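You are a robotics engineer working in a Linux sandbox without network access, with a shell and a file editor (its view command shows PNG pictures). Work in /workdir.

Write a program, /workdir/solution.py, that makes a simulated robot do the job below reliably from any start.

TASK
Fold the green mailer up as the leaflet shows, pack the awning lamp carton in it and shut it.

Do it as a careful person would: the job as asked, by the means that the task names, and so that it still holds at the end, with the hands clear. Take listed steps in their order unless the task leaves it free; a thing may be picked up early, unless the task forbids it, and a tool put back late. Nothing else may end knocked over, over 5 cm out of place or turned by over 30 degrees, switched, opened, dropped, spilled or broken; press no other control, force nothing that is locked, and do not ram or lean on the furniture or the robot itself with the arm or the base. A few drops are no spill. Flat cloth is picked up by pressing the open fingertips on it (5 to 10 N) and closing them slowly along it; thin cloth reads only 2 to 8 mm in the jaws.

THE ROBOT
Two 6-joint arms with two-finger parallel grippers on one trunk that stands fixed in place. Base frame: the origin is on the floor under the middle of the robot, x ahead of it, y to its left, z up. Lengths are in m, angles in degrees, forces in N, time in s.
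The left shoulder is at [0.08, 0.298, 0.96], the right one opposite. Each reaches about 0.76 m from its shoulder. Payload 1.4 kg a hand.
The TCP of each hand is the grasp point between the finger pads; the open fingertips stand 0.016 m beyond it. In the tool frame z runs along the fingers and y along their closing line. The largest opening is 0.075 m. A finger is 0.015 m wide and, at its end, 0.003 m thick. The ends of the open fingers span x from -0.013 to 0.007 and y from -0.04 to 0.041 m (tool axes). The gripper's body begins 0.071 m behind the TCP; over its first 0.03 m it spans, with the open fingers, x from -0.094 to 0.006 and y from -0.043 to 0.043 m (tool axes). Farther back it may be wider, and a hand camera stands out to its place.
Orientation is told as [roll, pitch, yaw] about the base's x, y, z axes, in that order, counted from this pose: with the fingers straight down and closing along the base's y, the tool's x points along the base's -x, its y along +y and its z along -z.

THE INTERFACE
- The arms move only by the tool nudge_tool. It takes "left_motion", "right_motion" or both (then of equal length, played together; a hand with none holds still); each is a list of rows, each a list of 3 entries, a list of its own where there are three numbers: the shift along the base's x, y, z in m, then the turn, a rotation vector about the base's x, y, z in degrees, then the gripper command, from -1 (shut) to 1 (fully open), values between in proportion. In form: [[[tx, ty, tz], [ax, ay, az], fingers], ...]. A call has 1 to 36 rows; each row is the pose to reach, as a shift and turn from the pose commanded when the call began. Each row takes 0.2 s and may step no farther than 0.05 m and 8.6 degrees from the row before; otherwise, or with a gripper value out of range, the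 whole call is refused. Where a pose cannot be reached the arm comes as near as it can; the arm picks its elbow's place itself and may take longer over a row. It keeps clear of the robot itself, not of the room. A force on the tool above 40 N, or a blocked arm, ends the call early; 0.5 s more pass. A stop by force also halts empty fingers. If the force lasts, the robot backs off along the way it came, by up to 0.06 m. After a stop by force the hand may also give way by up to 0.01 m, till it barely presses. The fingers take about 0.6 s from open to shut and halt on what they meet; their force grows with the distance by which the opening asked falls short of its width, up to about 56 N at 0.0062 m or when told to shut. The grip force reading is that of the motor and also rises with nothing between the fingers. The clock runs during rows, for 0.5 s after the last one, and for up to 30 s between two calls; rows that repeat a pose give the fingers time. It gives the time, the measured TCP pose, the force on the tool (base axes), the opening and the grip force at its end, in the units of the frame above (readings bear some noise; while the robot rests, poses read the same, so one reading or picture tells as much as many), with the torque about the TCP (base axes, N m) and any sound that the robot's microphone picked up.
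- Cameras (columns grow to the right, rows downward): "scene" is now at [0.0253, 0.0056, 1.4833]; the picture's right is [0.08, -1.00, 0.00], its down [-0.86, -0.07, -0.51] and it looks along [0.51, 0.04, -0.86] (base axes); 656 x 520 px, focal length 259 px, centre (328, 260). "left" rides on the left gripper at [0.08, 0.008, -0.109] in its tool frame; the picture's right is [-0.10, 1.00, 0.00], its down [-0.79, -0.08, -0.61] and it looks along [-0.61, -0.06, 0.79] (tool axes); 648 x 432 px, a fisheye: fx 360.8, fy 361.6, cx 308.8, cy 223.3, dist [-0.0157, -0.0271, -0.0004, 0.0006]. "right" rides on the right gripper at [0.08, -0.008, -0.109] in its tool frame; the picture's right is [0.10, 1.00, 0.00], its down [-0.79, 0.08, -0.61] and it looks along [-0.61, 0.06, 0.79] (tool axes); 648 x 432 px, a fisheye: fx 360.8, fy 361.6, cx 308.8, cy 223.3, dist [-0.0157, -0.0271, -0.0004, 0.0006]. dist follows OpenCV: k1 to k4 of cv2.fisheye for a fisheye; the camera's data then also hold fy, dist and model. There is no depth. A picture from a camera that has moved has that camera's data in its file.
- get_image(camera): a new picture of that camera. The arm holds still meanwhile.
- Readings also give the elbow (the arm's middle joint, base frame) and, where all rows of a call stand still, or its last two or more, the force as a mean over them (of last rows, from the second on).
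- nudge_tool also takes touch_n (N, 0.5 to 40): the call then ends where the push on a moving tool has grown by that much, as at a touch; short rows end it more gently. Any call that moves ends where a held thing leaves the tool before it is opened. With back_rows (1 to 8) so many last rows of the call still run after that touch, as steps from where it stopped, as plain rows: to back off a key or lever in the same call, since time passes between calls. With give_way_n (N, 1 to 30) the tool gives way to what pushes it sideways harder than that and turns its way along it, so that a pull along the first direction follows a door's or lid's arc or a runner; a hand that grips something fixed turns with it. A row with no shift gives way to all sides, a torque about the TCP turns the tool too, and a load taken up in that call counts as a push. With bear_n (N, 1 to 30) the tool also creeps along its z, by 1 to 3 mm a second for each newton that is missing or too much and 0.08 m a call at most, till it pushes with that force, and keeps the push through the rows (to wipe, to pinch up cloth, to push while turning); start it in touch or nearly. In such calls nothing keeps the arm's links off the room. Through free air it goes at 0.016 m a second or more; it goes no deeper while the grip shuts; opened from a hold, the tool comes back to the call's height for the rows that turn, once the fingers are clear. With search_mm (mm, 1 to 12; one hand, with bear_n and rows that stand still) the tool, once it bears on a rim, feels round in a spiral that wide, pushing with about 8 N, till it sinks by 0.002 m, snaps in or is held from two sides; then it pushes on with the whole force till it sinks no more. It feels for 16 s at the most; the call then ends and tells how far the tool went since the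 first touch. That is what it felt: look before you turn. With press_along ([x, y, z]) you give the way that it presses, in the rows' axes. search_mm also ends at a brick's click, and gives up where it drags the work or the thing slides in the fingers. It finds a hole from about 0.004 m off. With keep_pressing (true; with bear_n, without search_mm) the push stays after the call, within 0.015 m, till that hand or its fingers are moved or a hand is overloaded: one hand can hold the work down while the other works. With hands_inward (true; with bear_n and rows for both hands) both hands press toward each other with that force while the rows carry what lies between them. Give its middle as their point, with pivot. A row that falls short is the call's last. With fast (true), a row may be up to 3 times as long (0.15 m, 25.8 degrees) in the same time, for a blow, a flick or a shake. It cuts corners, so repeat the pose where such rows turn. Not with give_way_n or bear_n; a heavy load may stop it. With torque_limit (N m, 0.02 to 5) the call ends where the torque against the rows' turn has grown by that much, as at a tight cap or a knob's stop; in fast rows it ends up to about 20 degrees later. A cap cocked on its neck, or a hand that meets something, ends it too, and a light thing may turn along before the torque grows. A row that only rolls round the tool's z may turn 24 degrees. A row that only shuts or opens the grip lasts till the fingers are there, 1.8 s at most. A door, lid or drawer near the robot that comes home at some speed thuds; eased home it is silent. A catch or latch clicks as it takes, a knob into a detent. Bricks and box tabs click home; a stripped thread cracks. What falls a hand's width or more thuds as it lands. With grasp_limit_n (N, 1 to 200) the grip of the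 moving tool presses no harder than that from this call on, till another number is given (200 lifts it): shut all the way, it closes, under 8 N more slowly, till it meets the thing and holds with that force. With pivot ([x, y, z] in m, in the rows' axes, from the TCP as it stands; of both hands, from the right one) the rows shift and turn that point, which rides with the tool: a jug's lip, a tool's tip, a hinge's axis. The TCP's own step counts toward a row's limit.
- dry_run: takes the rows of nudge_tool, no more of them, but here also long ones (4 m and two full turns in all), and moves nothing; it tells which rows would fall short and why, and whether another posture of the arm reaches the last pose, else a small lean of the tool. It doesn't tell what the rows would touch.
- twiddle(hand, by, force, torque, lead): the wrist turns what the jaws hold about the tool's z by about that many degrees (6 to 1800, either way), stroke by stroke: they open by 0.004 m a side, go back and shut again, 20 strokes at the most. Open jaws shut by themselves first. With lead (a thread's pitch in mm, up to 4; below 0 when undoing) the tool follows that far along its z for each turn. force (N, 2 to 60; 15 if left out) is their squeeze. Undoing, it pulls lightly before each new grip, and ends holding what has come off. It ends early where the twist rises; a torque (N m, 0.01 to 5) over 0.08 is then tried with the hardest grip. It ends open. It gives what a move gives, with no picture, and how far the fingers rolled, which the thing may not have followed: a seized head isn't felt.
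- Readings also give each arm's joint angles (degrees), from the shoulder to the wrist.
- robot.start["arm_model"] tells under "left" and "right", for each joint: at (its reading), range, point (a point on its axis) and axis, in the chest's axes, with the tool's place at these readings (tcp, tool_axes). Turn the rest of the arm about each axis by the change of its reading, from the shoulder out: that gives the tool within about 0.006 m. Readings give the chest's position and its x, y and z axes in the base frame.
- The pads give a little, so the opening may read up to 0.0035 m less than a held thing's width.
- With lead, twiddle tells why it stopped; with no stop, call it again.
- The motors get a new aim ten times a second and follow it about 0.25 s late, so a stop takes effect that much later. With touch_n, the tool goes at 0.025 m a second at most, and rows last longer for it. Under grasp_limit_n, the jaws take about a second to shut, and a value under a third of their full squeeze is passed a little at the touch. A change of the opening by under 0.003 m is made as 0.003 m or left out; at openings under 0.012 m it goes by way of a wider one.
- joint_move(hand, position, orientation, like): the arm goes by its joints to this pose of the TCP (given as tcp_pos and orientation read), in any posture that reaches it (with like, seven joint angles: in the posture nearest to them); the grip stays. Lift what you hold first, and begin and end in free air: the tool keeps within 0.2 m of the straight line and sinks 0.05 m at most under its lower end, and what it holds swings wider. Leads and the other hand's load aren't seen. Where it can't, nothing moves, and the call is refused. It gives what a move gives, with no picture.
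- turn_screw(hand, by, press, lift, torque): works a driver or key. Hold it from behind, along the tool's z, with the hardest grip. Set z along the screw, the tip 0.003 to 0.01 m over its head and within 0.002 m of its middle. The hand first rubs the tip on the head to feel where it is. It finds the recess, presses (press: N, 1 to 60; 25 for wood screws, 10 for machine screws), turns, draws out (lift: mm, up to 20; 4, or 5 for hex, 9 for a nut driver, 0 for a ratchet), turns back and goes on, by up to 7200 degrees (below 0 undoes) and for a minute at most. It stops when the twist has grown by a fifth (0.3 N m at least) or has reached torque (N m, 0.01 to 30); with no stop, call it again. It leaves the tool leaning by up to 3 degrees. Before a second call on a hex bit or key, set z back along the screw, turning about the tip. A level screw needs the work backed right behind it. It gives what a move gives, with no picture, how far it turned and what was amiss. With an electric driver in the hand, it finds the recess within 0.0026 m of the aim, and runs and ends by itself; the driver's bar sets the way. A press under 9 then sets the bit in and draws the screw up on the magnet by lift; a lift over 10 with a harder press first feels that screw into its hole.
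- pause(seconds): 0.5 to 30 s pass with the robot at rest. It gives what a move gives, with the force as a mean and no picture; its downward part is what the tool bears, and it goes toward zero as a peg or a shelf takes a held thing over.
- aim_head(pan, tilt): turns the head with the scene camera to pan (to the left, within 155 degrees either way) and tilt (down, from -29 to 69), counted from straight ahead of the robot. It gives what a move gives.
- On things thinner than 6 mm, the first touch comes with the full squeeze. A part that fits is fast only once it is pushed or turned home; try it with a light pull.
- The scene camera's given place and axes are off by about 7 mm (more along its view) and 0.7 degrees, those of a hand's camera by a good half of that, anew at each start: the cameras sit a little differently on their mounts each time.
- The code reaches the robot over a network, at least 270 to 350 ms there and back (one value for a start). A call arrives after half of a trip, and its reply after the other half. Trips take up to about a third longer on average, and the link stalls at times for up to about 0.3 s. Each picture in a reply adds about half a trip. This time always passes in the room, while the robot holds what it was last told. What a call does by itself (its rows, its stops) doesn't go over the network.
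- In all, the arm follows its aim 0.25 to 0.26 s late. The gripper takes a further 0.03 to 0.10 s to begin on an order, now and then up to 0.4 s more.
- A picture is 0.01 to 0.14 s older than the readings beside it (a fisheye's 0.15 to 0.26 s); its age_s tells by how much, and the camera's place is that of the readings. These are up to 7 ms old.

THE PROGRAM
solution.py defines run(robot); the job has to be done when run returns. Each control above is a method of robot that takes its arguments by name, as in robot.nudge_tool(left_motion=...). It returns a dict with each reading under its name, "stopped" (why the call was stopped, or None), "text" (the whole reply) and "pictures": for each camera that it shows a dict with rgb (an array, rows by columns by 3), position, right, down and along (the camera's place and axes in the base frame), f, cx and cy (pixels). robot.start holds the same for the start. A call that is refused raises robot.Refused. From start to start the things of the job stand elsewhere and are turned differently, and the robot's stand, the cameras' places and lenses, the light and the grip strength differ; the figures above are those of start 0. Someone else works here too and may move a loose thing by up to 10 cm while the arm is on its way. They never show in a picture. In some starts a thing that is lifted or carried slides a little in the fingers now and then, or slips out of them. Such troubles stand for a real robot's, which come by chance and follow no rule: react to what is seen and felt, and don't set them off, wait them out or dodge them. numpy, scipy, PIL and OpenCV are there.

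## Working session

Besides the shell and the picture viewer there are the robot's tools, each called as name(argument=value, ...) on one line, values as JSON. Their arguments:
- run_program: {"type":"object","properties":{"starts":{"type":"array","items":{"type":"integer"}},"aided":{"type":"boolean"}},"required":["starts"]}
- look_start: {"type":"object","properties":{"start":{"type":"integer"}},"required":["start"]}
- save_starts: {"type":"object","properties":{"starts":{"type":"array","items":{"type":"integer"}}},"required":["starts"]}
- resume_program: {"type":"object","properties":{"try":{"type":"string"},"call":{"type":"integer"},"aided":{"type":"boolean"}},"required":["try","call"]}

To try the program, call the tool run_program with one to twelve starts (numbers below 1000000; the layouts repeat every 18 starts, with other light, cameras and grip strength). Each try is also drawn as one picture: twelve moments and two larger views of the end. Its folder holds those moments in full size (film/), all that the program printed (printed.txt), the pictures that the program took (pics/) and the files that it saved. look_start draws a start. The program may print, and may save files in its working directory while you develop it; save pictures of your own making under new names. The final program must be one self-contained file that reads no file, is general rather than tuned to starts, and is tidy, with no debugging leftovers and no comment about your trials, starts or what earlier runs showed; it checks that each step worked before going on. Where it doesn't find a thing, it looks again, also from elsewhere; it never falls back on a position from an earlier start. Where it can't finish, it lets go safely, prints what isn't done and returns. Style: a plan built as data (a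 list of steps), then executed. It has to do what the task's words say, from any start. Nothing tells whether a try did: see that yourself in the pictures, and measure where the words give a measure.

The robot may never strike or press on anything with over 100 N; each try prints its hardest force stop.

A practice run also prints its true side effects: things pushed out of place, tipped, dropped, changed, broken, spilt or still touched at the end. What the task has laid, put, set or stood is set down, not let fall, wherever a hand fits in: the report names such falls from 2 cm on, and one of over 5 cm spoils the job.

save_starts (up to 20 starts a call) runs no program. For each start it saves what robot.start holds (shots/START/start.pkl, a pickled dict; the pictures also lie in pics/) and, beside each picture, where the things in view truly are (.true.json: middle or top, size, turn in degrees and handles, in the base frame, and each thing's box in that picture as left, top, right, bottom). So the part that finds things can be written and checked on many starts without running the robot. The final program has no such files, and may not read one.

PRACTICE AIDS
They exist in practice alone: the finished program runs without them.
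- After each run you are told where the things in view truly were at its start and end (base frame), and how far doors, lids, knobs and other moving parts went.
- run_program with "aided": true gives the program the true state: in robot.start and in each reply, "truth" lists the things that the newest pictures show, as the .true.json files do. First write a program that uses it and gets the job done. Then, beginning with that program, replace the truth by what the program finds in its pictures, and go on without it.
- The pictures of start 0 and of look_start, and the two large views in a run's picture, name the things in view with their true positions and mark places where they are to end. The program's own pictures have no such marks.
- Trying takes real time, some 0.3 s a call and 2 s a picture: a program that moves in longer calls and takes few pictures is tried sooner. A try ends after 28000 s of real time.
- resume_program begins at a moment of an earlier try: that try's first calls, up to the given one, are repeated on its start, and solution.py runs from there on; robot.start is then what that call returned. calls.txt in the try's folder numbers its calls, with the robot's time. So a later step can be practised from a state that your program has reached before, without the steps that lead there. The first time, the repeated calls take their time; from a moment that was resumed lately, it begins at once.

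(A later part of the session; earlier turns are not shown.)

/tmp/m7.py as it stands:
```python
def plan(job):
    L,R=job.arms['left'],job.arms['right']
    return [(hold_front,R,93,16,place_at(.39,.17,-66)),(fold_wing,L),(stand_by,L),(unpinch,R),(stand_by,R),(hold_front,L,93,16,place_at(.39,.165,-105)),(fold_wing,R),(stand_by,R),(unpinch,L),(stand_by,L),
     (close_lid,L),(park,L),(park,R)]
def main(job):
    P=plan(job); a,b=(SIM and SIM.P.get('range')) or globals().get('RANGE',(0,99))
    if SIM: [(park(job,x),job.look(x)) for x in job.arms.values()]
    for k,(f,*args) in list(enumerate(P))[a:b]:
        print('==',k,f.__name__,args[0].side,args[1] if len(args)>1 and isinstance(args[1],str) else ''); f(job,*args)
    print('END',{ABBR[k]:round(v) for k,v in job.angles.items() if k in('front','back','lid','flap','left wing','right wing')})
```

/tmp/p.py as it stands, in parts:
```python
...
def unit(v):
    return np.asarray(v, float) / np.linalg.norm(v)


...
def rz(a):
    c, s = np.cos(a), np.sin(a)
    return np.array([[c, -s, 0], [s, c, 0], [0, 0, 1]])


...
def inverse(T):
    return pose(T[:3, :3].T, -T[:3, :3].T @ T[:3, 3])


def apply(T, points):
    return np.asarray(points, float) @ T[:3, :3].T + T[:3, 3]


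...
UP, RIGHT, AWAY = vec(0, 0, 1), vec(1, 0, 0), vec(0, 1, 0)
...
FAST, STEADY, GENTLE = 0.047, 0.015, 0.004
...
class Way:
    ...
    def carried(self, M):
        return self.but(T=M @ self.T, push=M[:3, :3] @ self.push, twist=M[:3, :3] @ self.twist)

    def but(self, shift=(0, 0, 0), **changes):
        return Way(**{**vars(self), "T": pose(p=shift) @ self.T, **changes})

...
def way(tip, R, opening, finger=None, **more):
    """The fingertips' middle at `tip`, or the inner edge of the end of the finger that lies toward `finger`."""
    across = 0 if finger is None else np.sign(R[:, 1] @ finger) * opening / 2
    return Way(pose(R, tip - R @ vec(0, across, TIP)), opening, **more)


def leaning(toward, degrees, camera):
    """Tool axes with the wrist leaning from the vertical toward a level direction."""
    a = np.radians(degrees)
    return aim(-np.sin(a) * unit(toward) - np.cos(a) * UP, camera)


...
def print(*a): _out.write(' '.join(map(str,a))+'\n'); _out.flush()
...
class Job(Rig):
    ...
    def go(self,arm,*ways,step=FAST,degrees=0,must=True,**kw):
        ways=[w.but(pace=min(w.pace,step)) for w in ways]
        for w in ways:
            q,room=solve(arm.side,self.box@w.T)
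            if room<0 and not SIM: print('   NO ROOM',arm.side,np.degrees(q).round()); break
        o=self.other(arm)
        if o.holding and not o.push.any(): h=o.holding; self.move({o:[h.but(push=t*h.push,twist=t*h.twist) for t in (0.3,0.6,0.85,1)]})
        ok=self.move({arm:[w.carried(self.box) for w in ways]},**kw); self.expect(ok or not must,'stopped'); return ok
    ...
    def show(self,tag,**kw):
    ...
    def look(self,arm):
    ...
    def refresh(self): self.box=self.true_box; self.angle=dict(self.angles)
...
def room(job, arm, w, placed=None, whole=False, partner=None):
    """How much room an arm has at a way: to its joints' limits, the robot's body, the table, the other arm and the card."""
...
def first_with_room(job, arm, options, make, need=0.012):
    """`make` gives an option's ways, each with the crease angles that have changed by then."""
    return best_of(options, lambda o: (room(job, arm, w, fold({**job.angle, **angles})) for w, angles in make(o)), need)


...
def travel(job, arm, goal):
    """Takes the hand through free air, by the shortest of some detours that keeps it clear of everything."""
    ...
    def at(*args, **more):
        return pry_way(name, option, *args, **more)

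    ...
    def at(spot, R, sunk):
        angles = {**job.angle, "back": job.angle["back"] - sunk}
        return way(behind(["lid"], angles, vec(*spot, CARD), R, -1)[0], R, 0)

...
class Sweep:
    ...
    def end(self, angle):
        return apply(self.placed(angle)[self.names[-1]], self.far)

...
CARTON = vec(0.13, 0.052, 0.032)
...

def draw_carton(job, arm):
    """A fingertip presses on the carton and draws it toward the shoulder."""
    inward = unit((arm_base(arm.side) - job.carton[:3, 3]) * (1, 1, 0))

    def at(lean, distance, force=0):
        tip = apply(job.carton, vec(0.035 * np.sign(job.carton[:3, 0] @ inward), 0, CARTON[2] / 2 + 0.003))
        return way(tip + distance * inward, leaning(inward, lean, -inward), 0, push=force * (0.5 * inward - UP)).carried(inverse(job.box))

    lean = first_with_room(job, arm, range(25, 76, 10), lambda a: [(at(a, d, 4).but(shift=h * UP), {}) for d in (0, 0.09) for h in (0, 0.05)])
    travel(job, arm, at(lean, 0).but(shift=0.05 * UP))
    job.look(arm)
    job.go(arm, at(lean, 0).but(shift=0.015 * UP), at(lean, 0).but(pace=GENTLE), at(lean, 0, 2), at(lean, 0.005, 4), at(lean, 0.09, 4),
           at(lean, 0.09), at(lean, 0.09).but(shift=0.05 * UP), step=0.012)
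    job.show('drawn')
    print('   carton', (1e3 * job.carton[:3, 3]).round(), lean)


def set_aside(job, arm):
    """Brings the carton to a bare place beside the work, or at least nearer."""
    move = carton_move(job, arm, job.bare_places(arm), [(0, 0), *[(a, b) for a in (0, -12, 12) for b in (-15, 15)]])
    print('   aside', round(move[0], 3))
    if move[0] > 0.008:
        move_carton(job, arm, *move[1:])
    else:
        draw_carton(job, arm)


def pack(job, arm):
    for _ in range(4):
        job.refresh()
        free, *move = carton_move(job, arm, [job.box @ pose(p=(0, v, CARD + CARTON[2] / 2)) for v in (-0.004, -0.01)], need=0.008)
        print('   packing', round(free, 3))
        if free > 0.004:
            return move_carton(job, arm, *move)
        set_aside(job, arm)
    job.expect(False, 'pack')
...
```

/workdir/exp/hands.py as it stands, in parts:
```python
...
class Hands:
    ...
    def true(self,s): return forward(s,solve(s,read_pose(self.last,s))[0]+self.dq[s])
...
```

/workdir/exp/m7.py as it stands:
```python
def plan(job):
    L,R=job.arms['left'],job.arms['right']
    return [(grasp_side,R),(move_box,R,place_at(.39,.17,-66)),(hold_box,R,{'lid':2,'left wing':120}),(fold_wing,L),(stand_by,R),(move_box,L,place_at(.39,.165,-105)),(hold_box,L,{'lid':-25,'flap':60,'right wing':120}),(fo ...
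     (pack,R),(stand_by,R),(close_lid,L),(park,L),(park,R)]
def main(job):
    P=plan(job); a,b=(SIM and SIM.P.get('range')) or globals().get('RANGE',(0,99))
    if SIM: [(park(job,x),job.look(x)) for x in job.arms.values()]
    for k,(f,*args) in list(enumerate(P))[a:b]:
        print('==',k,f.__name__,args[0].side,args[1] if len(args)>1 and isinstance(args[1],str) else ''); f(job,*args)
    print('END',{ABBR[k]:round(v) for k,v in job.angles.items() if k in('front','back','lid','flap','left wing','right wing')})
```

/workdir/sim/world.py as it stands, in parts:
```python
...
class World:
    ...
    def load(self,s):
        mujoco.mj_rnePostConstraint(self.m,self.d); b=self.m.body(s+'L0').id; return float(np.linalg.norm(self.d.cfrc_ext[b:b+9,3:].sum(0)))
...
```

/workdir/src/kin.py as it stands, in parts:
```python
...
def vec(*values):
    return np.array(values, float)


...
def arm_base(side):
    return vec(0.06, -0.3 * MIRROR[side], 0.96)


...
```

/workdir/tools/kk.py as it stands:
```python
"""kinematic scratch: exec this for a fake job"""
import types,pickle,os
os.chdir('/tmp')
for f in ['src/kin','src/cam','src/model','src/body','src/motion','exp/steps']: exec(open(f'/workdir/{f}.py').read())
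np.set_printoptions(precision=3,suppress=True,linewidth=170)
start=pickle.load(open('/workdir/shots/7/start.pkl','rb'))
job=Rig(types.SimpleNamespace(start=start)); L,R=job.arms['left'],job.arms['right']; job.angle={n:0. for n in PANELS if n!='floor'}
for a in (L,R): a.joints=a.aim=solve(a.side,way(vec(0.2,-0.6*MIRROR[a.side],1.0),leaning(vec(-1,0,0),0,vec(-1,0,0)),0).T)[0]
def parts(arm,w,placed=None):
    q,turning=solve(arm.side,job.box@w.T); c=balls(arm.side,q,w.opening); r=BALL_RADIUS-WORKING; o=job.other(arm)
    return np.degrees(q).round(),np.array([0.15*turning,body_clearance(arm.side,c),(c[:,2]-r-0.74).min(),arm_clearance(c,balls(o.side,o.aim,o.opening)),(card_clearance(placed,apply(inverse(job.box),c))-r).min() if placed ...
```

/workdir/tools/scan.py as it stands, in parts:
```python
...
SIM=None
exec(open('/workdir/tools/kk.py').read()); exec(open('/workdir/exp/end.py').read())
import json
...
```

```bash
cd /workdir; cat > /tmp/k6.py <<'E'
exec(open('/workdir/tools/kk.py').read().replace("exec(open(f'/workdir/{f}.py').read())","SIM=None; exec(open(f'/workdir/{f}.py').read())")); exec(open('/workdir/exp/end.py').read())
job.box=np.eye(4); job.box[2,3]=.74
print(arm_base('right'))
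for d in (0.6,0.63,0.66,0.69,0.72,.75):
  for cam in (-1,1):
    print(d,cam,[round(float(room(job,R,way(vec(0.08+d,-0.298,0.035),leaning(-RIGHT,lean,cam*RIGHT),0,push=-4*UP))),3) for lean in range(25,86,10)])
E
python3 /tmp/k6.py; sed -n 1,133p src/kin.py
```

```text
[ 0.06 -0.3   0.96]
0.6 -1 [-0.061, 0.018, 0.038, 0.019, -0.009, -0.037, -0.063]
0.6 1 [-0.162, -0.162, -0.162, -0.162, -0.162, -0.162, -0.162]
0.63 -1 [-0.098, -0.044, 0.025, 0.019, -0.009, -0.037, -0.063]
0.63 1 [-0.162, -0.162, -0.162, -0.162, -0.162, -0.162, -0.162]
0.66 -1 [-0.137, -0.08, 0.002, 0.019, -0.009, -0.037, -0.063]
0.66 1 [-0.162, -0.162, -0.162, -0.162, -0.162, -0.162, -0.162]
0.69 -1 [-0.178, -0.118, -0.067, 0.008, -0.009, -0.037, -0.063]
0.69 1 [-0.162, -0.162, -0.162, -0.162, -0.162, -0.162, -0.162]
0.72 -1 [-0.221, -0.158, -0.104, -0.061, -0.009, -0.037, -0.063]
0.72 1 [-0.162, -0.162, -0.162, -0.162, -0.162, -0.162, -0.162]
0.75 -1 [-0.266, -0.2, -0.144, -0.098, -0.063, -0.042, -0.063]
0.75 1 [-0.162, -0.162, -0.162, -0.162, -0.162, -0.162, -0.162]
import time

import cv2
import numpy as np
from scipy import ndimage
from scipy.optimize import least_squares
from scipy.spatial.transform import Rotation

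SIDES = ("left", "right")
MIRROR = {"left": -1.0, "right": 1.0}
DOWN = np.diag([-1.0, 1.0, -1.0])
WRIST_TO_TCP = np.array([0.044, 0.0, 0.1663])
UPPER_ARM, FOREARM, FOREARM_BEND, WRIST_LINK = 0.264, np.hypot(0.245, 0.06), np.arctan2(0.06, 0.245), 0.074
JOINT_LOW = np.radians([-148, -88, -88, -178, -88, -118])
JOINT_HIGH = np.radians([148, 118, 85, -2, 88, 118])


def vec(*values):
    return np.array(values, float)


def unit(v):
    return np.asarray(v, float) / np.linalg.norm(v)


def rx(a):
    c, s = np.cos(a), np.sin(a)
    return np.array([[1, 0, 0], [0, c, -s], [0, s, c]])


def ry(a):
    c, s = np.cos(a), np.sin(a)
    return np.array([[c, 0, s], [0, 1, 0], [-s, 0, c]])


def rz(a):
    c, s = np.cos(a), np.sin(a)
    return np.array([[c, -s, 0], [s, c, 0], [0, 0, 1]])


def turn(rotvec):
    return cv2.Rodrigues(np.asarray(rotvec, float))[0]


def rotvec(R):
    return Rotation.from_matrix(R).as_rotvec()


def pose(R=np.eye(3), p=(0, 0, 0)):
    T = np.eye(4)
    T[:3, :3], T[:3, 3] = R, p
    return T


def inverse(T):
    return pose(T[:3, :3].T, -T[:3, :3].T @ T[:3, 3])


def apply(T, points):
    return np.asarray(points, float) @ T[:3, :3].T + T[:3, 3]


def blend(A, B, t):
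    return pose(turn(t * rotvec(B[:3, :3] @ A[:3, :3].T)) @ A[:3, :3], (1 - t) * A[:3, 3] + t * B[:3, 3])


def gap(A, B):
    """Distance and angle between two poses."""
    return np.linalg.norm(A[:3, 3] - B[:3, 3]), np.linalg.norm(rotvec(B[:3, :3] @ A[:3, :3].T))


def arm_base(side):
    return vec(0.06, -0.3 * MIRROR[side], 0.96)


def chain(side, q):
    """Tool pose, and a point on and the direction of each joint's axis."""
    R0 = rz(q[0])
    R1, R2, R3 = R0 @ ry(q[1]), R0 @ ry(q[1] + q[2]), R0 @ ry(q[1] + q[2] + q[3])
    R4 = R3 @ rx(-q[4])
    R5 = R4 @ rz(-q[5]) @ DOWN
    shoulder = arm_base(side) + 0.02 * R0[:, 0]
    elbow = shoulder + UPPER_ARM * R1[:, 2]
    wrist = elbow + R2 @ vec(0.245, 0, 0.06)
    centre = wrist - WRIST_LINK * R3[:, 2]
    points = np.array([arm_base(side), shoulder, elbow, wrist, centre, centre])
    axes = np.array([R0[:, 2], R0[:, 1], R0[:, 1], R0[:, 1], -R3[:, 0], -R4[:, 2]])
    return pose(R5, centre + R5 @ WRIST_TO_TCP), points, axes


def forward(side, q):
    return chain(side, q)[0]


def jacobian(side, q):
    T, points, axes = chain(side, q)
    return np.vstack([np.cross(axes, T[:3, 3] - points).T, axes.T])


def solve(side, T):
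    """Joint angles for a tool pose, and the room (rad) left to the nearest limit; below 0: out of reach."""
    centre = T[:3, 3] - T[:3, :3] @ WRIST_TO_TCP - arm_base(side)
    yaw = np.arctan2(centre[1], centre[0])
    M = rz(-yaw) @ T[:3, :3] @ DOWN
    pitch = np.arctan2(M[0, 2], M[2, 2])
    swing = np.arcsin(np.clip(M[1, 2], -1, 1))
    roll = -np.arctan2(M[1, 0], M[1, 1])
    r = np.hypot(centre[0], centre[1]) - 0.02 + WRIST_LINK * np.sin(pitch)
    h = centre[2] + WRIST_LINK * np.cos(pitch)
    c = (r * r + h * h - UPPER_ARM ** 2 - FOREARM ** 2) / (2 * UPPER_ARM * FOREARM)
    bend = np.arccos(np.clip(c, -1, 1))
    shoulder = np.arctan2(r, h) - np.arctan2(FOREARM * np.sin(bend), UPPER_ARM + FOREARM * np.cos(bend))
    elbow = bend - np.pi / 2 + FOREARM_BEND
    q = vec(yaw, shoulder, elbow, pitch - shoulder - elbow, swing, roll)
    room = min((q - JOINT_LOW).min(), (JOINT_HIGH - q).min(), bend - 0.25 if c < 1 else 0.75 - c)
    return q, room


def read_pose(reply, side):
    R = Rotation.from_euler("xyz", reply[side + "_orientation"], degrees=True).as_matrix() @ DOWN
    return pose(R, reply[side + "_tcp_pos"])


def read_joints(reply, side):
    a, s = np.radians(reply[side + "_joint angles"]), MIRROR[side]
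    return vec(s * a[0], a[1], a[3] - np.pi / 2, a[4] - np.pi / 2, s * (a[5] - np.pi / 2), s * a[6])


def aim(pointing, back):
    """Tool axes: z along `pointing`, x (the camera's side) as near to `back` as can be."""
    z = unit(pointing)
    x = unit(np.asarray(back, float) - np.dot(back, z) * z)
    return np.column_stack([x, np.cross(z, x), z])
```

```bash
cd /workdir; python3 - <<'E'
s=open('exp/end.py').read()
a=s.index("    def at(lean, distance, force=0):"); b=s.index("def set_aside")
s=s[:a]+'''    def at(option, distance, force=0):
        tip = apply(job.carton, vec(0.045 * np.sign(job.carton[:3, 0] @ inward), 0, CARTON[2] / 2 + 0.003))
        R = leaning(inward, option[0], inward) @ rz(np.radians(option[1]))
        return way(tip + distance * inward, R, 0, push=force * (0.5 * inward - UP)).carried(inverse(job.box))

    option = first_with_room(job, arm, [(lean, roll) for lean in range(30, 71, 5) for roll in (0, 50, -50, 90, -90)], lambda o: [
        (at(o, d, 4).but(shift=h * UP), {}) for d in (0, 0.09) for h in (0, 0.04)])
    travel(job, arm, at(option, 0).but(shift=0.04 * UP))
    job.look(arm)
    job.go(arm, at(option, 0).but(shift=0.015 * UP), at(option, 0).but(pace=GENTLE), at(option, 0, 2), at(option, 0.005, 4), at(option, 0.09, 4),
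           at(option, 0.09), at(option, 0.09).but(shift=0.05 * UP), step=0.012)
    job.show('drawn')
    print('   carton', (1e3 * job.carton[:3, 3]).round(), option)


'''+s[b:]
open('exp/end.py','w').write(s)
E
tools/bx.sh /tmp/p.py exp/steps.py exp/end.py exp/m7.py
for c in "7 [.774,-.127] cyaw=-43" "4 [.738,-.245] cyaw=-81" "15 [.728,-.151] cyaw=116"; do set -- $c; tools/mm.sh /tmp/p.py "film=0 err=0.001 st=c place=[.39,.165,-105] range=[11,13] carton=$2 $3" "carton\|packing\|aside\|FAIL\|Error\|TEXT\|option" $1 $(($1+18))  | cut -c1-200; done
```

```text
-- 7 sim 45 real 10 {'k': 1.11, 'mu_f': 0.61, 'mu_c': 0.48, 'sett': 0.58}
   packing -0.166
   aside -0.062
   option 23 of 45 0.015
   carton [ 745. -124.  756.] (50, 90)
   packing -0.104
   aside -0.054
   option 13 of 45 0.016
   carton [ 747. -123.  756.] (40, 90)
   packing -0.104
   aside -0.057
   option 13 of 45 0.014
   carton [ 748. -122.  756.] (40, 90)
   packing -0.104
   aside -0.061
   option 13 of 45 0.013
   carton [ 750. -121.  756.] (40, 90)
[17] FAILED pack 44s @389,165,-105 r[210,300,85]w0 
-- 25 sim 45 real 9 {'k': 0.88, 'mu_f': 0.48, 'mu_c': 0.44, 'sett': 0.59}
   packing -0.166
   aside -0.062
   option 23 of 45 0.015
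   carton [ 772. -135.  756.] (50, 90)
   packing -0.216
   aside -0.092
   option 23 of 45 0.014
   carton [ 736. -159.  766.] (50, 90)
   packing -0.167
   aside -0.047
   option 13 of 45 0.018
   carton [ 701. -177.  756.] (40, 90)
   packing -0.161
   aside -0.028
   option 3 of 45 0.013
   carton [ 697. -180.  756.] (30, 90)
[17] FAILED pack 45s @389,165,-105 r[265,286,86]w0 
-- 4 sim 55 real 11 {'k': 1.27, 'mu_f': 0.55, 'mu_c': 0.5, 'sett': 0.58}
   packing -0.241
   aside -0.118
   option 13 of 45 0.015
   carton [ 695. -249.  766.] (40, 90)
   packing -0.18
   aside -0.067
   option 3 of 45 0.017
   carton [ 677. -233.  766.] (30, 90)
   packing -0.151
   aside -0.039
   option 3 of 45 0.027
   carton [ 632. -235.  756.] (30, 90)
   packing -0.099
   aside 0.015
   carton [388.  38.  16.]
[23] FAILED pack 55s @388,165,-105 r[408,46,70]w62 
-- 22 sim 55 real 10 {'k': 0.98, 'mu_f': 0.51, 'mu_c': 0.43, 'sett': 0.59}
   packing -0.241
   aside -0.118
   option 13 of 45 0.015
   carton [ 696. -249.  766.] (40, 90)
   packing -0.181
   aside -0.068
   option 3 of 45 0.016
   carton [ 658. -253.  756.] (30, 90)
   packing -0.13
   aside -0.014
   option 1 of 45 0.022
   carton [ 646. -250.  756.] (30, 50)
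   packing -0.114
   aside 0.013
   carton [382.  39.  16.]
[23] FAILED pack 55s @389,165,-105 r[404,47,71]w62 
-- 15 sim 25 real 5 {'k': 1.15, 'mu_f': 0.59, 'mu_c': 0.45, 'sett': 0.58}
   packing -0.201
   aside -0.071
   option 13 of 45 0.02
   carton [ 661. -177.  766.] (40, 90)
   packing -0.086
   aside 0.017
[12] FAILED carton 25s @389,165,-105 r[250,333,23]w32 
-- 33 sim 25 real 4 {'k': 1.02, 'mu_f': 0.56, 'mu_c': 0.49, 'sett': 0.59}
   packing -0.201
   aside -0.071
   option 13 of 45 0.02
   carton [ 670. -173.  766.] (40, 90)
   packing -0.112
   aside 0.019
[12] FAILED carton 25s @389,165,-105 r[237,339,24]w32 
```

```bash
cd /workdir; python3 - <<'E'
s=open('exp/end.py').read()
a=s.index("def draw_carton"); b=s.index("def set_aside")
s=s[:a]+'''def draw_carton(job, arm):
    """Shut fingers reach over the carton's far edge and draw it toward the shoulder."""
    inward = unit((arm_base(arm.side) - job.carton[:3, 3]) * (1, 1, 0))
    near = np.sign(inward @ job.carton[:3, :3])

    def at(option, distance, force=0):
        tip = apply(job.carton, vec(0.032, -CARTON[1] / 2, 0) * near + 0.012 * UP) - 0.018 * inward
        R = leaning(inward, option[0], inward) @ rz(np.radians(option[1]))
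        return way(tip + distance * inward, R, 0, push=force * (0.4 * inward - UP)).carried(inverse(job.box))

    option = first_with_room(job, arm, [(lean, roll) for lean in range(30, 76, 3) for roll in (0, 45, -45, 70, -70)], lambda o: [
        (at(o, d, 2).but(shift=h * UP), {}) for d in (0, 0.08) for h in (0, 0.025)], 0.008)
    travel(job, arm, at(option, 0).but(shift=0.025 * UP))
    job.look(arm)
    job.go(arm, at(option, 0).but(shift=0.02 * UP), at(option, 0).but(pace=GENTLE), at(option, 0, 2), at(option, 0.08, 2),
           at(option, 0.08), at(option, 0.075).but(shift=0.05 * UP), step=0.012)
    job.show('drawn')
    print('   carton', (1e3 * job.carton[:3, 3]).round(), round(np.degrees(np.arctan2(*job.carton[1::-1, 0]))), option)


'''+s[b:]
s=s.replace("for _ in range(4):\n        job.refresh()\n        free","for _ in range(5):\n        job.refresh()\n        free")
open('exp/end.py','w').write(s)
E
tools/bx.sh /tmp/p.py exp/steps.py exp/end.py exp/m7.py
for c in "7 [.774,-.127] cyaw=-43" "4 [.738,-.245] cyaw=-81" "15 [.728,-.151] cyaw=116"; do set -- $c; tools/mm.sh /tmp/p.py "film=0 err=0.001 st=c place=[.39,.165,-105] range=[11,13] carton=$2 $3" "carton\|packing\|aside\|FAIL\|Error\|TEXT" $1 $(($1+18))  | cut -c1-200; done
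```

```text
-- 7 sim 22 real 5 {'k': 1.11, 'mu_f': 0.61, 'mu_c': 0.48, 'sett': 0.58}
   packing -0.166
   aside -0.062
   carton [ 761. -125.  756.] -40 (75, 70)
   packing -0.129
   aside -0.051
   TEXT 9 stopped in row 9 (right): 43 N, lag 0.025 leaflet|R3:36 L back ear|L top:17 R back ear|R top:17 floor|table:1 L back ear|L outer:0
[9] FAILED stopped 22s @389,165,-105 r[163,429,55]w0 
-- 25 sim 16 real 4 {'k': 0.88, 'mu_f': 0.48, 'mu_c': 0.44, 'sett': 0.59}
   packing -0.166
   aside -0.062
   TEXT 8 stopped in row 5 (right): 39 N, lag 0.018 leaflet|R7:33 R back ear|R top:10 L back ear|L top:10 leaflet|R3:4 carton|table:1 W[-81.
[8] FAILED stopped 16s @389,165,-105 r[143,454,47]w0 front=90 back=83 lid=-4 flap=55 LFE=90 LBE=90 LO=90 LT=90 LI=90 LW=102 RFE=90 RBE=90 RO
-- 4 sim 59 real 12 {'k': 1.27, 'mu_f': 0.55, 'mu_c': 0.5, 'sett': 0.58}
   packing -0.241
   aside -0.118
   carton [ 695. -255.  756.] -54 (57, 70)
   packing -0.076
   aside 0.028
   carton [382.  40.  16.]
   packing 0.007
   carton [  5. -13.  19.]
-- 22 sim 59 real 11 {'k': 0.98, 'mu_f': 0.51, 'mu_c': 0.43, 'sett': 0.59}
   packing -0.241
   aside -0.118
   carton [ 697. -258.  756.] -55 (57, 70)
   packing -0.081
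   aside 0.027
   carton [380.  42.  16.]
   packing 0.004
   carton [  1. -10.  19.]
-- 15 sim 58 real 12 {'k': 1.15, 'mu_f': 0.59, 'mu_c': 0.45, 'sett': 0.58}
   packing -0.201
   aside -0.071
   carton [ 678. -166.  756.] 139 (54, 70)
   packing -0.052
   aside 0.015
   carton [387.  43.  16.]
   packing 0.006
   carton [  2. -10.  19.]
-- 33 sim 58 real 11 {'k': 1.02, 'mu_f': 0.56, 'mu_c': 0.49, 'sett': 0.59}
   packing -0.201
   aside -0.071
   carton [ 681. -166.  756.] 138 (54, 70)
   packing -0.06
   aside 0.012
   carton [385.  39.  16.]
   packing 0.005
   carton [  0. -10.  19.]
```

```bash
cd /workdir; grep -n "leaflet" sim/world.py | cut -c1-420; python3 - <<'E'
import json
for k in (7,25,1):
    d=json.load(open(f'shots/{k}/pics/000_scene.true.json'))
    d=d if isinstance(d,list) else d.get('things',d)
    for t in d:
        if not t['name'].startswith('green mailer '): print(k,t)
E
sed -n 1,60p sim/world.py | cut -c1-240
```

```text
49:        things+=geom('leaflet',boxv((.002,0,.15),(.002,.3,.15))@ry(np.radians(30)).T+(foot,.2,.74),(235,235,228),'friction="0.4" contype="1" conaffinity="7"')
7 {'name': 'green mailer', 'centre': [0.347, 0.2, 0.741], 'size': [0.216, 0.133, 0.003], 'yaw': -88.0, 'tilt': 0, 'foot_top_z': [0.74, 0.743], 'box': [207, 291, 292, 345]}
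7 {'name': 'awning lamp carton', 'centre': [0.774, -0.127, 0.756], 'size': [0.13, 0.052, 0.032], 'yaw': -43.0, 'tilt': 0, 'foot_top_z': [0.74, 0.772]}
25 {'name': 'green mailer', 'centre': [0.347, 0.2, 0.741], 'size': [0.216, 0.133, 0.003], 'yaw': -88.0, 'tilt': 0, 'foot_top_z': [0.74, 0.743], 'box': [275, 214, 357, 272]}
25 {'name': 'awning lamp carton', 'centre': [0.774, -0.127, 0.756], 'size': [0.13, 0.052, 0.032], 'yaw': -43.0, 'tilt': 0, 'foot_top_z': [0.74, 0.772], 'box': [432, 153, 476, 183]}
1 {'name': 'green mailer', 'centre': [0.399, -0.088, 0.741], 'size': [0.216, 0.133, 0.003], 'yaw': -133.0, 'tilt': 0, 'foot_top_z': [0.74, 0.743], 'box': [277, 293, 357, 356]}
1 {'name': 'awning lamp carton', 'centre': [0.488, -0.597, 0.756], 'size': [0.13, 0.052, 0.032], 'yaw': 157.0, 'tilt': 0, 'foot_top_z': [0.74, 0.772], 'box': [434, 248, 457, 281]}
1 {'name': 'drill bit', 'centre': [0.322, -0.407, 0.743], 'size': [0.104, 0.006, 0.007], 'yaw': -52.0, 'tilt': 0, 'foot_top_z': [0.74, 0.747], 'box': [412, 306, 427, 331]}
"""Stand-in for the robot and the mailer, for developing motions."""
import pickle,json,os,copy,mujoco
from scipy.spatial import ConvexHull
for f in ['kin','cam','model','body']: exec(open(f'/workdir/src/{f}.py').read())
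KP=vec(75,75,75,13,13,10); BAND=np.radians([0.4,0.88,0.95,1.05,0.95,1.0])
LONG={'front':'front wall','back':'back wall','lid':'lid','flap':'tuck flap'}
for s in SIDES: LONG.update({s+' front ear':s+' front ear',s+' back ear':s+' back ear',s+' outer':s+' outer wall',s+' top':s+' wall top',s+' inner':s+' inner wall',s+' wing':s+' lid wing'})
LENGTH={'front':.21,'back':.21,'lid':.193,'flap':.185,'ear':.058,'outer':.133,'top':.127,'inner':.127,'wing':.12}
def S(a): return ' '.join(f'{x:.6g}' for x in np.ravel(a))
def slab(rows): return np.array([(x,y,z) for z,x0,x1,y0,y1 in rows for x in (x0,x1) for y in (y0,y1)])
def boxv(c,h): return np.array(c)+np.array([(a,b,d) for a in(-1,1) for b in(-1,1) for d in(-1,1)])*h
def cyl(a,b,r,n=10):
    a,b=vec(*a),vec(*b); R=aim(b-a,(0.3,0.9,0.2)); ring=np.array([R@vec(np.cos(t),np.sin(t),0)*r for t in np.arange(n)*2*np.pi/n]); return np.vstack([a+ring,b+ring])
FINGER=[slab([(0.016,-.0076,.006,0,.0025),(-.0111,-.026,.006,0,.0073)]),slab([(-.0111,-.026,.006,.0002,.0073),(-.033,-.045,.006,.0008,.016)]),slab([(-.033,-.045,.006,.0008,.016),(-.055,-.075,.006,.001,.025),(-.07,-.094,.006,.001,.027)])]
def layout(i):
    T={}
    for c in ['scene','left','right']:
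        for t in json.load(open(f'/workdir/shots/{i%18}/pics/000_{c}.true.json'))['things']: T[t['name']]=t
    return T
class World:
    class Refused(Exception): pass
    def __init__(self,start,aided=True,seed=None,place=None,angles={},**par):
        rng=self.rng=np.random.default_rng(start if seed is None else seed); self.aided=aided
        P=self.P=dict(k=rng.uniform(.8,1.3),mu_f=rng.uniform(.48,.62),mu_c=rng.uniform(.42,.5),neg=-175,limit=175,sett=rng.uniform(.58,.6),offs=1.0,imp=10,noslip=3,click=12,mass=0.48); P.update(par)
        self.start0=pickle.load(open(f'/workdir/shots/{start%18}/start.pkl','rb')); L=layout(start)
        m=L['green mailer']; x,y,yaw=place or (*m['centre'][:2],m['yaw']); self.meshes=[]; self.look={}
        def geom(name,V,colour,attr): self.meshes.append(f'<mesh name="{name}" vertex="{S(V)}"/>'); self.look[name]=(V,colour); return f'<geom name="{name}" type="mesh" mesh="{name}" {attr}/>'
        def panel(n):
            parent,pt,ax,outline=PANELS[n]; o=np.array(outline); V=np.array([(*p,z) for p in o for z in (0,CARD)])
            area=abs(np.sum(o[:,0]*np.roll(o[:,1],-1)-o[:,1]*np.roll(o[:,0],-1)))/2
            j=f'<joint name="{n}" pos="{S((*pt,CARD/2))}" axis="{S((*ax,0))}" range="{P["neg"]} {P["limit"]}" armature="2e-5" solreflimit="0.005 1" solimpfriction="0.99 0.99 0.001"/>' if parent else '<freejoint name="floor"/>'
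            at='' if parent else f'pos="{x} {y} 0.7401" euler="0 0 {yaw}"'
            return f'<body name="{n}" {at}>'+j+geom(n,V,(62,128,78),f'mass="{area*P["mass"]}" friction="{P["mu_c"]}" contype="1" conaffinity="1"')+''.join(panel(c) for c in PANELS if PANELS[c][0]==n)+'</body>'
        def arm(s):
            bit=2 if s=='left' else 4; A=f'contype="{bit}" conaffinity="{7-bit}" mass="0.001" priority="1" friction="0.5"'; dark=(38,38,40); k=[0]
            def g(V,a=A,c=dark): k[0]+=1; return geom(f'{s}{k[0]}',V,c,a)
            def J(i,pos,ax,mass): return f'<body name="{s}L{i}" pos="{S(pos)}" gravcomp="1"><inertial pos="0 0 0" mass="{mass}" diaginertia="1e-3 1e-3 1e-3"/><joint name="{s}J{i}" axis="{ax}" armature="{0.05 if i<3 else 0.01}" damping="{KP[
            F=''.join(f'<body name="{s}F{i}" gravcomp="1"><inertial pos="0 0 0" mass="0.05" diaginertia="2e-5 2e-5 2e-5"/><joint name="{s}F{i}" type="slide" axis="0 {sg} 0" range="-0.002 0.0375" armature="0.3" damping="30"/>'+''.join(g(V*(1
            hand=g(boxv((-.044,0,-.08),(.05,.043,.01)))+g(cyl((-.044,0,-.09),(-.044,0,-.195),.03))+g(boxv((-.083,0,-.101),(.014,.012,.011)))+g(boxv((.035,0,-.119),(.05,.006,.005)))+g(boxv((.092,-.008*MIRROR[s],-.121),(.011,.011,.011)))
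            return (J(0,arm_base(s),'0 0 1',1)+J(1,(.02,0,0),'0 1 0',1)+g(cyl((0,0,0),(0,0,.264),.04),'contype="0" conaffinity="0"',(230,225,220))+J(2,(0,0,.264),'0 1 0',.8)+g(cyl((0,0,0),(.22,0,.05),.035),A,(230,225,220))
                +J(3,(.245,0,.06),'0 1 0',.5)+g(cyl((0,-.035,0),(0,.035,0),.03))+g(cyl((.04,0,-.074),(.092,0,-.074),.029))+J(4,(0,0,-.074),'-1 0 0',.3)+J(5,(0,0,0),'0 0 -1',.3)
                +f'<body name="{s}T" pos="{S(DOWN@WRIST_TO_TCP)}" quat="0 0 1 0" gravcomp="1"><inertial pos="-0.04 0 -0.1" mass="0.3" diaginertia="5e-4 5e-4 5e-4"/>'+hand+F+'</body>'*7)
        def loose(n,t,half,mass,col): return f'<body name="{n}" pos="{t["centre"][0]} {t["centre"][1]} {0.7435+half[2]}" euler="0 0 {t["yaw"]}"><freejoint name="{n}"/>'+geom(n,boxv((0,0,0),half),col,f'mass="{mass}" friction="0.5"')+'</body>
        if place: L['awning lamp carton']=dict(zip(('centre','yaw'),(P.get('carton',(.5,-.25)),P.get('cyaw',20))))
        things=loose('carton',L['awning lamp carton'],(.065,.026,.016),.08,(225,200,60))
        if 'drill bit' in L: things+=loose('bit',L['drill bit'],(.052,.003,.003),.02,(90,70,40))
        self.look['table']=(boxv((.5,.05,.72),(.42,.7,.02)),(205,168,120)); self.look['platform']=(boxv((-.05,0,.825),(.195,.42,.027)),(50,50,52))
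        foot={**{k:.62 for k in (5,6,8,9,11,14)},10:.64,**{k:.66 for k in (7,12,13,16)},1:2}.get(start%18,.73); self.foot=foot
        things+=geom('leaflet',boxv((.002,0,.15),(.002,.3,.15))@ry(np.radians(30)).T+(foot,.2,.74),(235,235,228),'friction="0.4" contype="1" conaffinity="7"')
        bodies=panel('floor')+arm('left')+arm('right')
        xml=f'''<mujoco><option timestep="0.002" cone="elliptic" impratio="{P['imp']}" integrator="implicitfast" noslip_iterations="{P['noslip']}"><flag multiccd="enable"/></option>
<default><geom solref="0.005 1" solimp="0.95 0.99 0.001"/></default><asset>{''.join(self.meshes)}</asset><worldbody><geom name="table" type="plane" size="2 2 0.1" pos="0 0 0.74" friction="{P['mu_c']}"/>{bodies}{things}</worldbody>
<contact>{''.join(f'<pair geom1="table" geom2="{s}{k}" friction="1 1 0.003 0.0001 0.0001" solref="0.005 1" solimp="0.95 0.99 0.001"/>' for s in SIDES for k in (1,4))}{''.join(f'<exclude body1="{s} outer" body2="{s} inner"/>' for s in SIDES)
<equality>{'<weld body1="floor" solref="0.01 1"/>' if P.get('weld') else ''}{''.join(f'<joint joint1="{s}F0" joint2="{s}F1" solref="0.005 1" solimp="0.99 0.999 0.001"/>' for s in SIDES)}</equality>
<actuator>{''.join(f'<position joint="{s}J{i}" kp="{KP[i]}"/>' for s in SIDES for i in range(6))}{''.join(f'<position joint="{s}F{i}" kp="18000" forcelimited="true" forcerange="-56 56"/>' for s in SIDES for i in range(2))}</actuator></mujoc
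        m=self.m=mujoco.MjModel.from_xml_string(xml); d=self.d=mujoco.MjData(m)
        a=m.joint('floor').dofadr[0]; m.dof_armature[a:a+6]=P.get('arm',1)*vec(.15,.15,.15,1e-3,1e-3,1e-3); mujoco.mj_setConst(m,d)
        self.names=[n for n in PANELS if n!='floor']; self.jid=np.array([m.joint(n).id for n in self.names]); self.qa=m.jnt_qposadr[self.jid]; da=m.jnt_dofadr[self.jid]
        self.K=np.array([LENGTH[n.split()[-1]]*(P.get('kk',1.4) if ' ' not in n else 1) for n in self.names])*P['k']; m.jnt_stiffness[self.jid]=self.K; m.dof_damping[da]=self.K*0.03; m.dof_frictionloss[da]=self.K*np.radians(P.get('band',5))
        self.set=np.zeros(len(self.names)); self.latched={s:False for s in SIDES}
```

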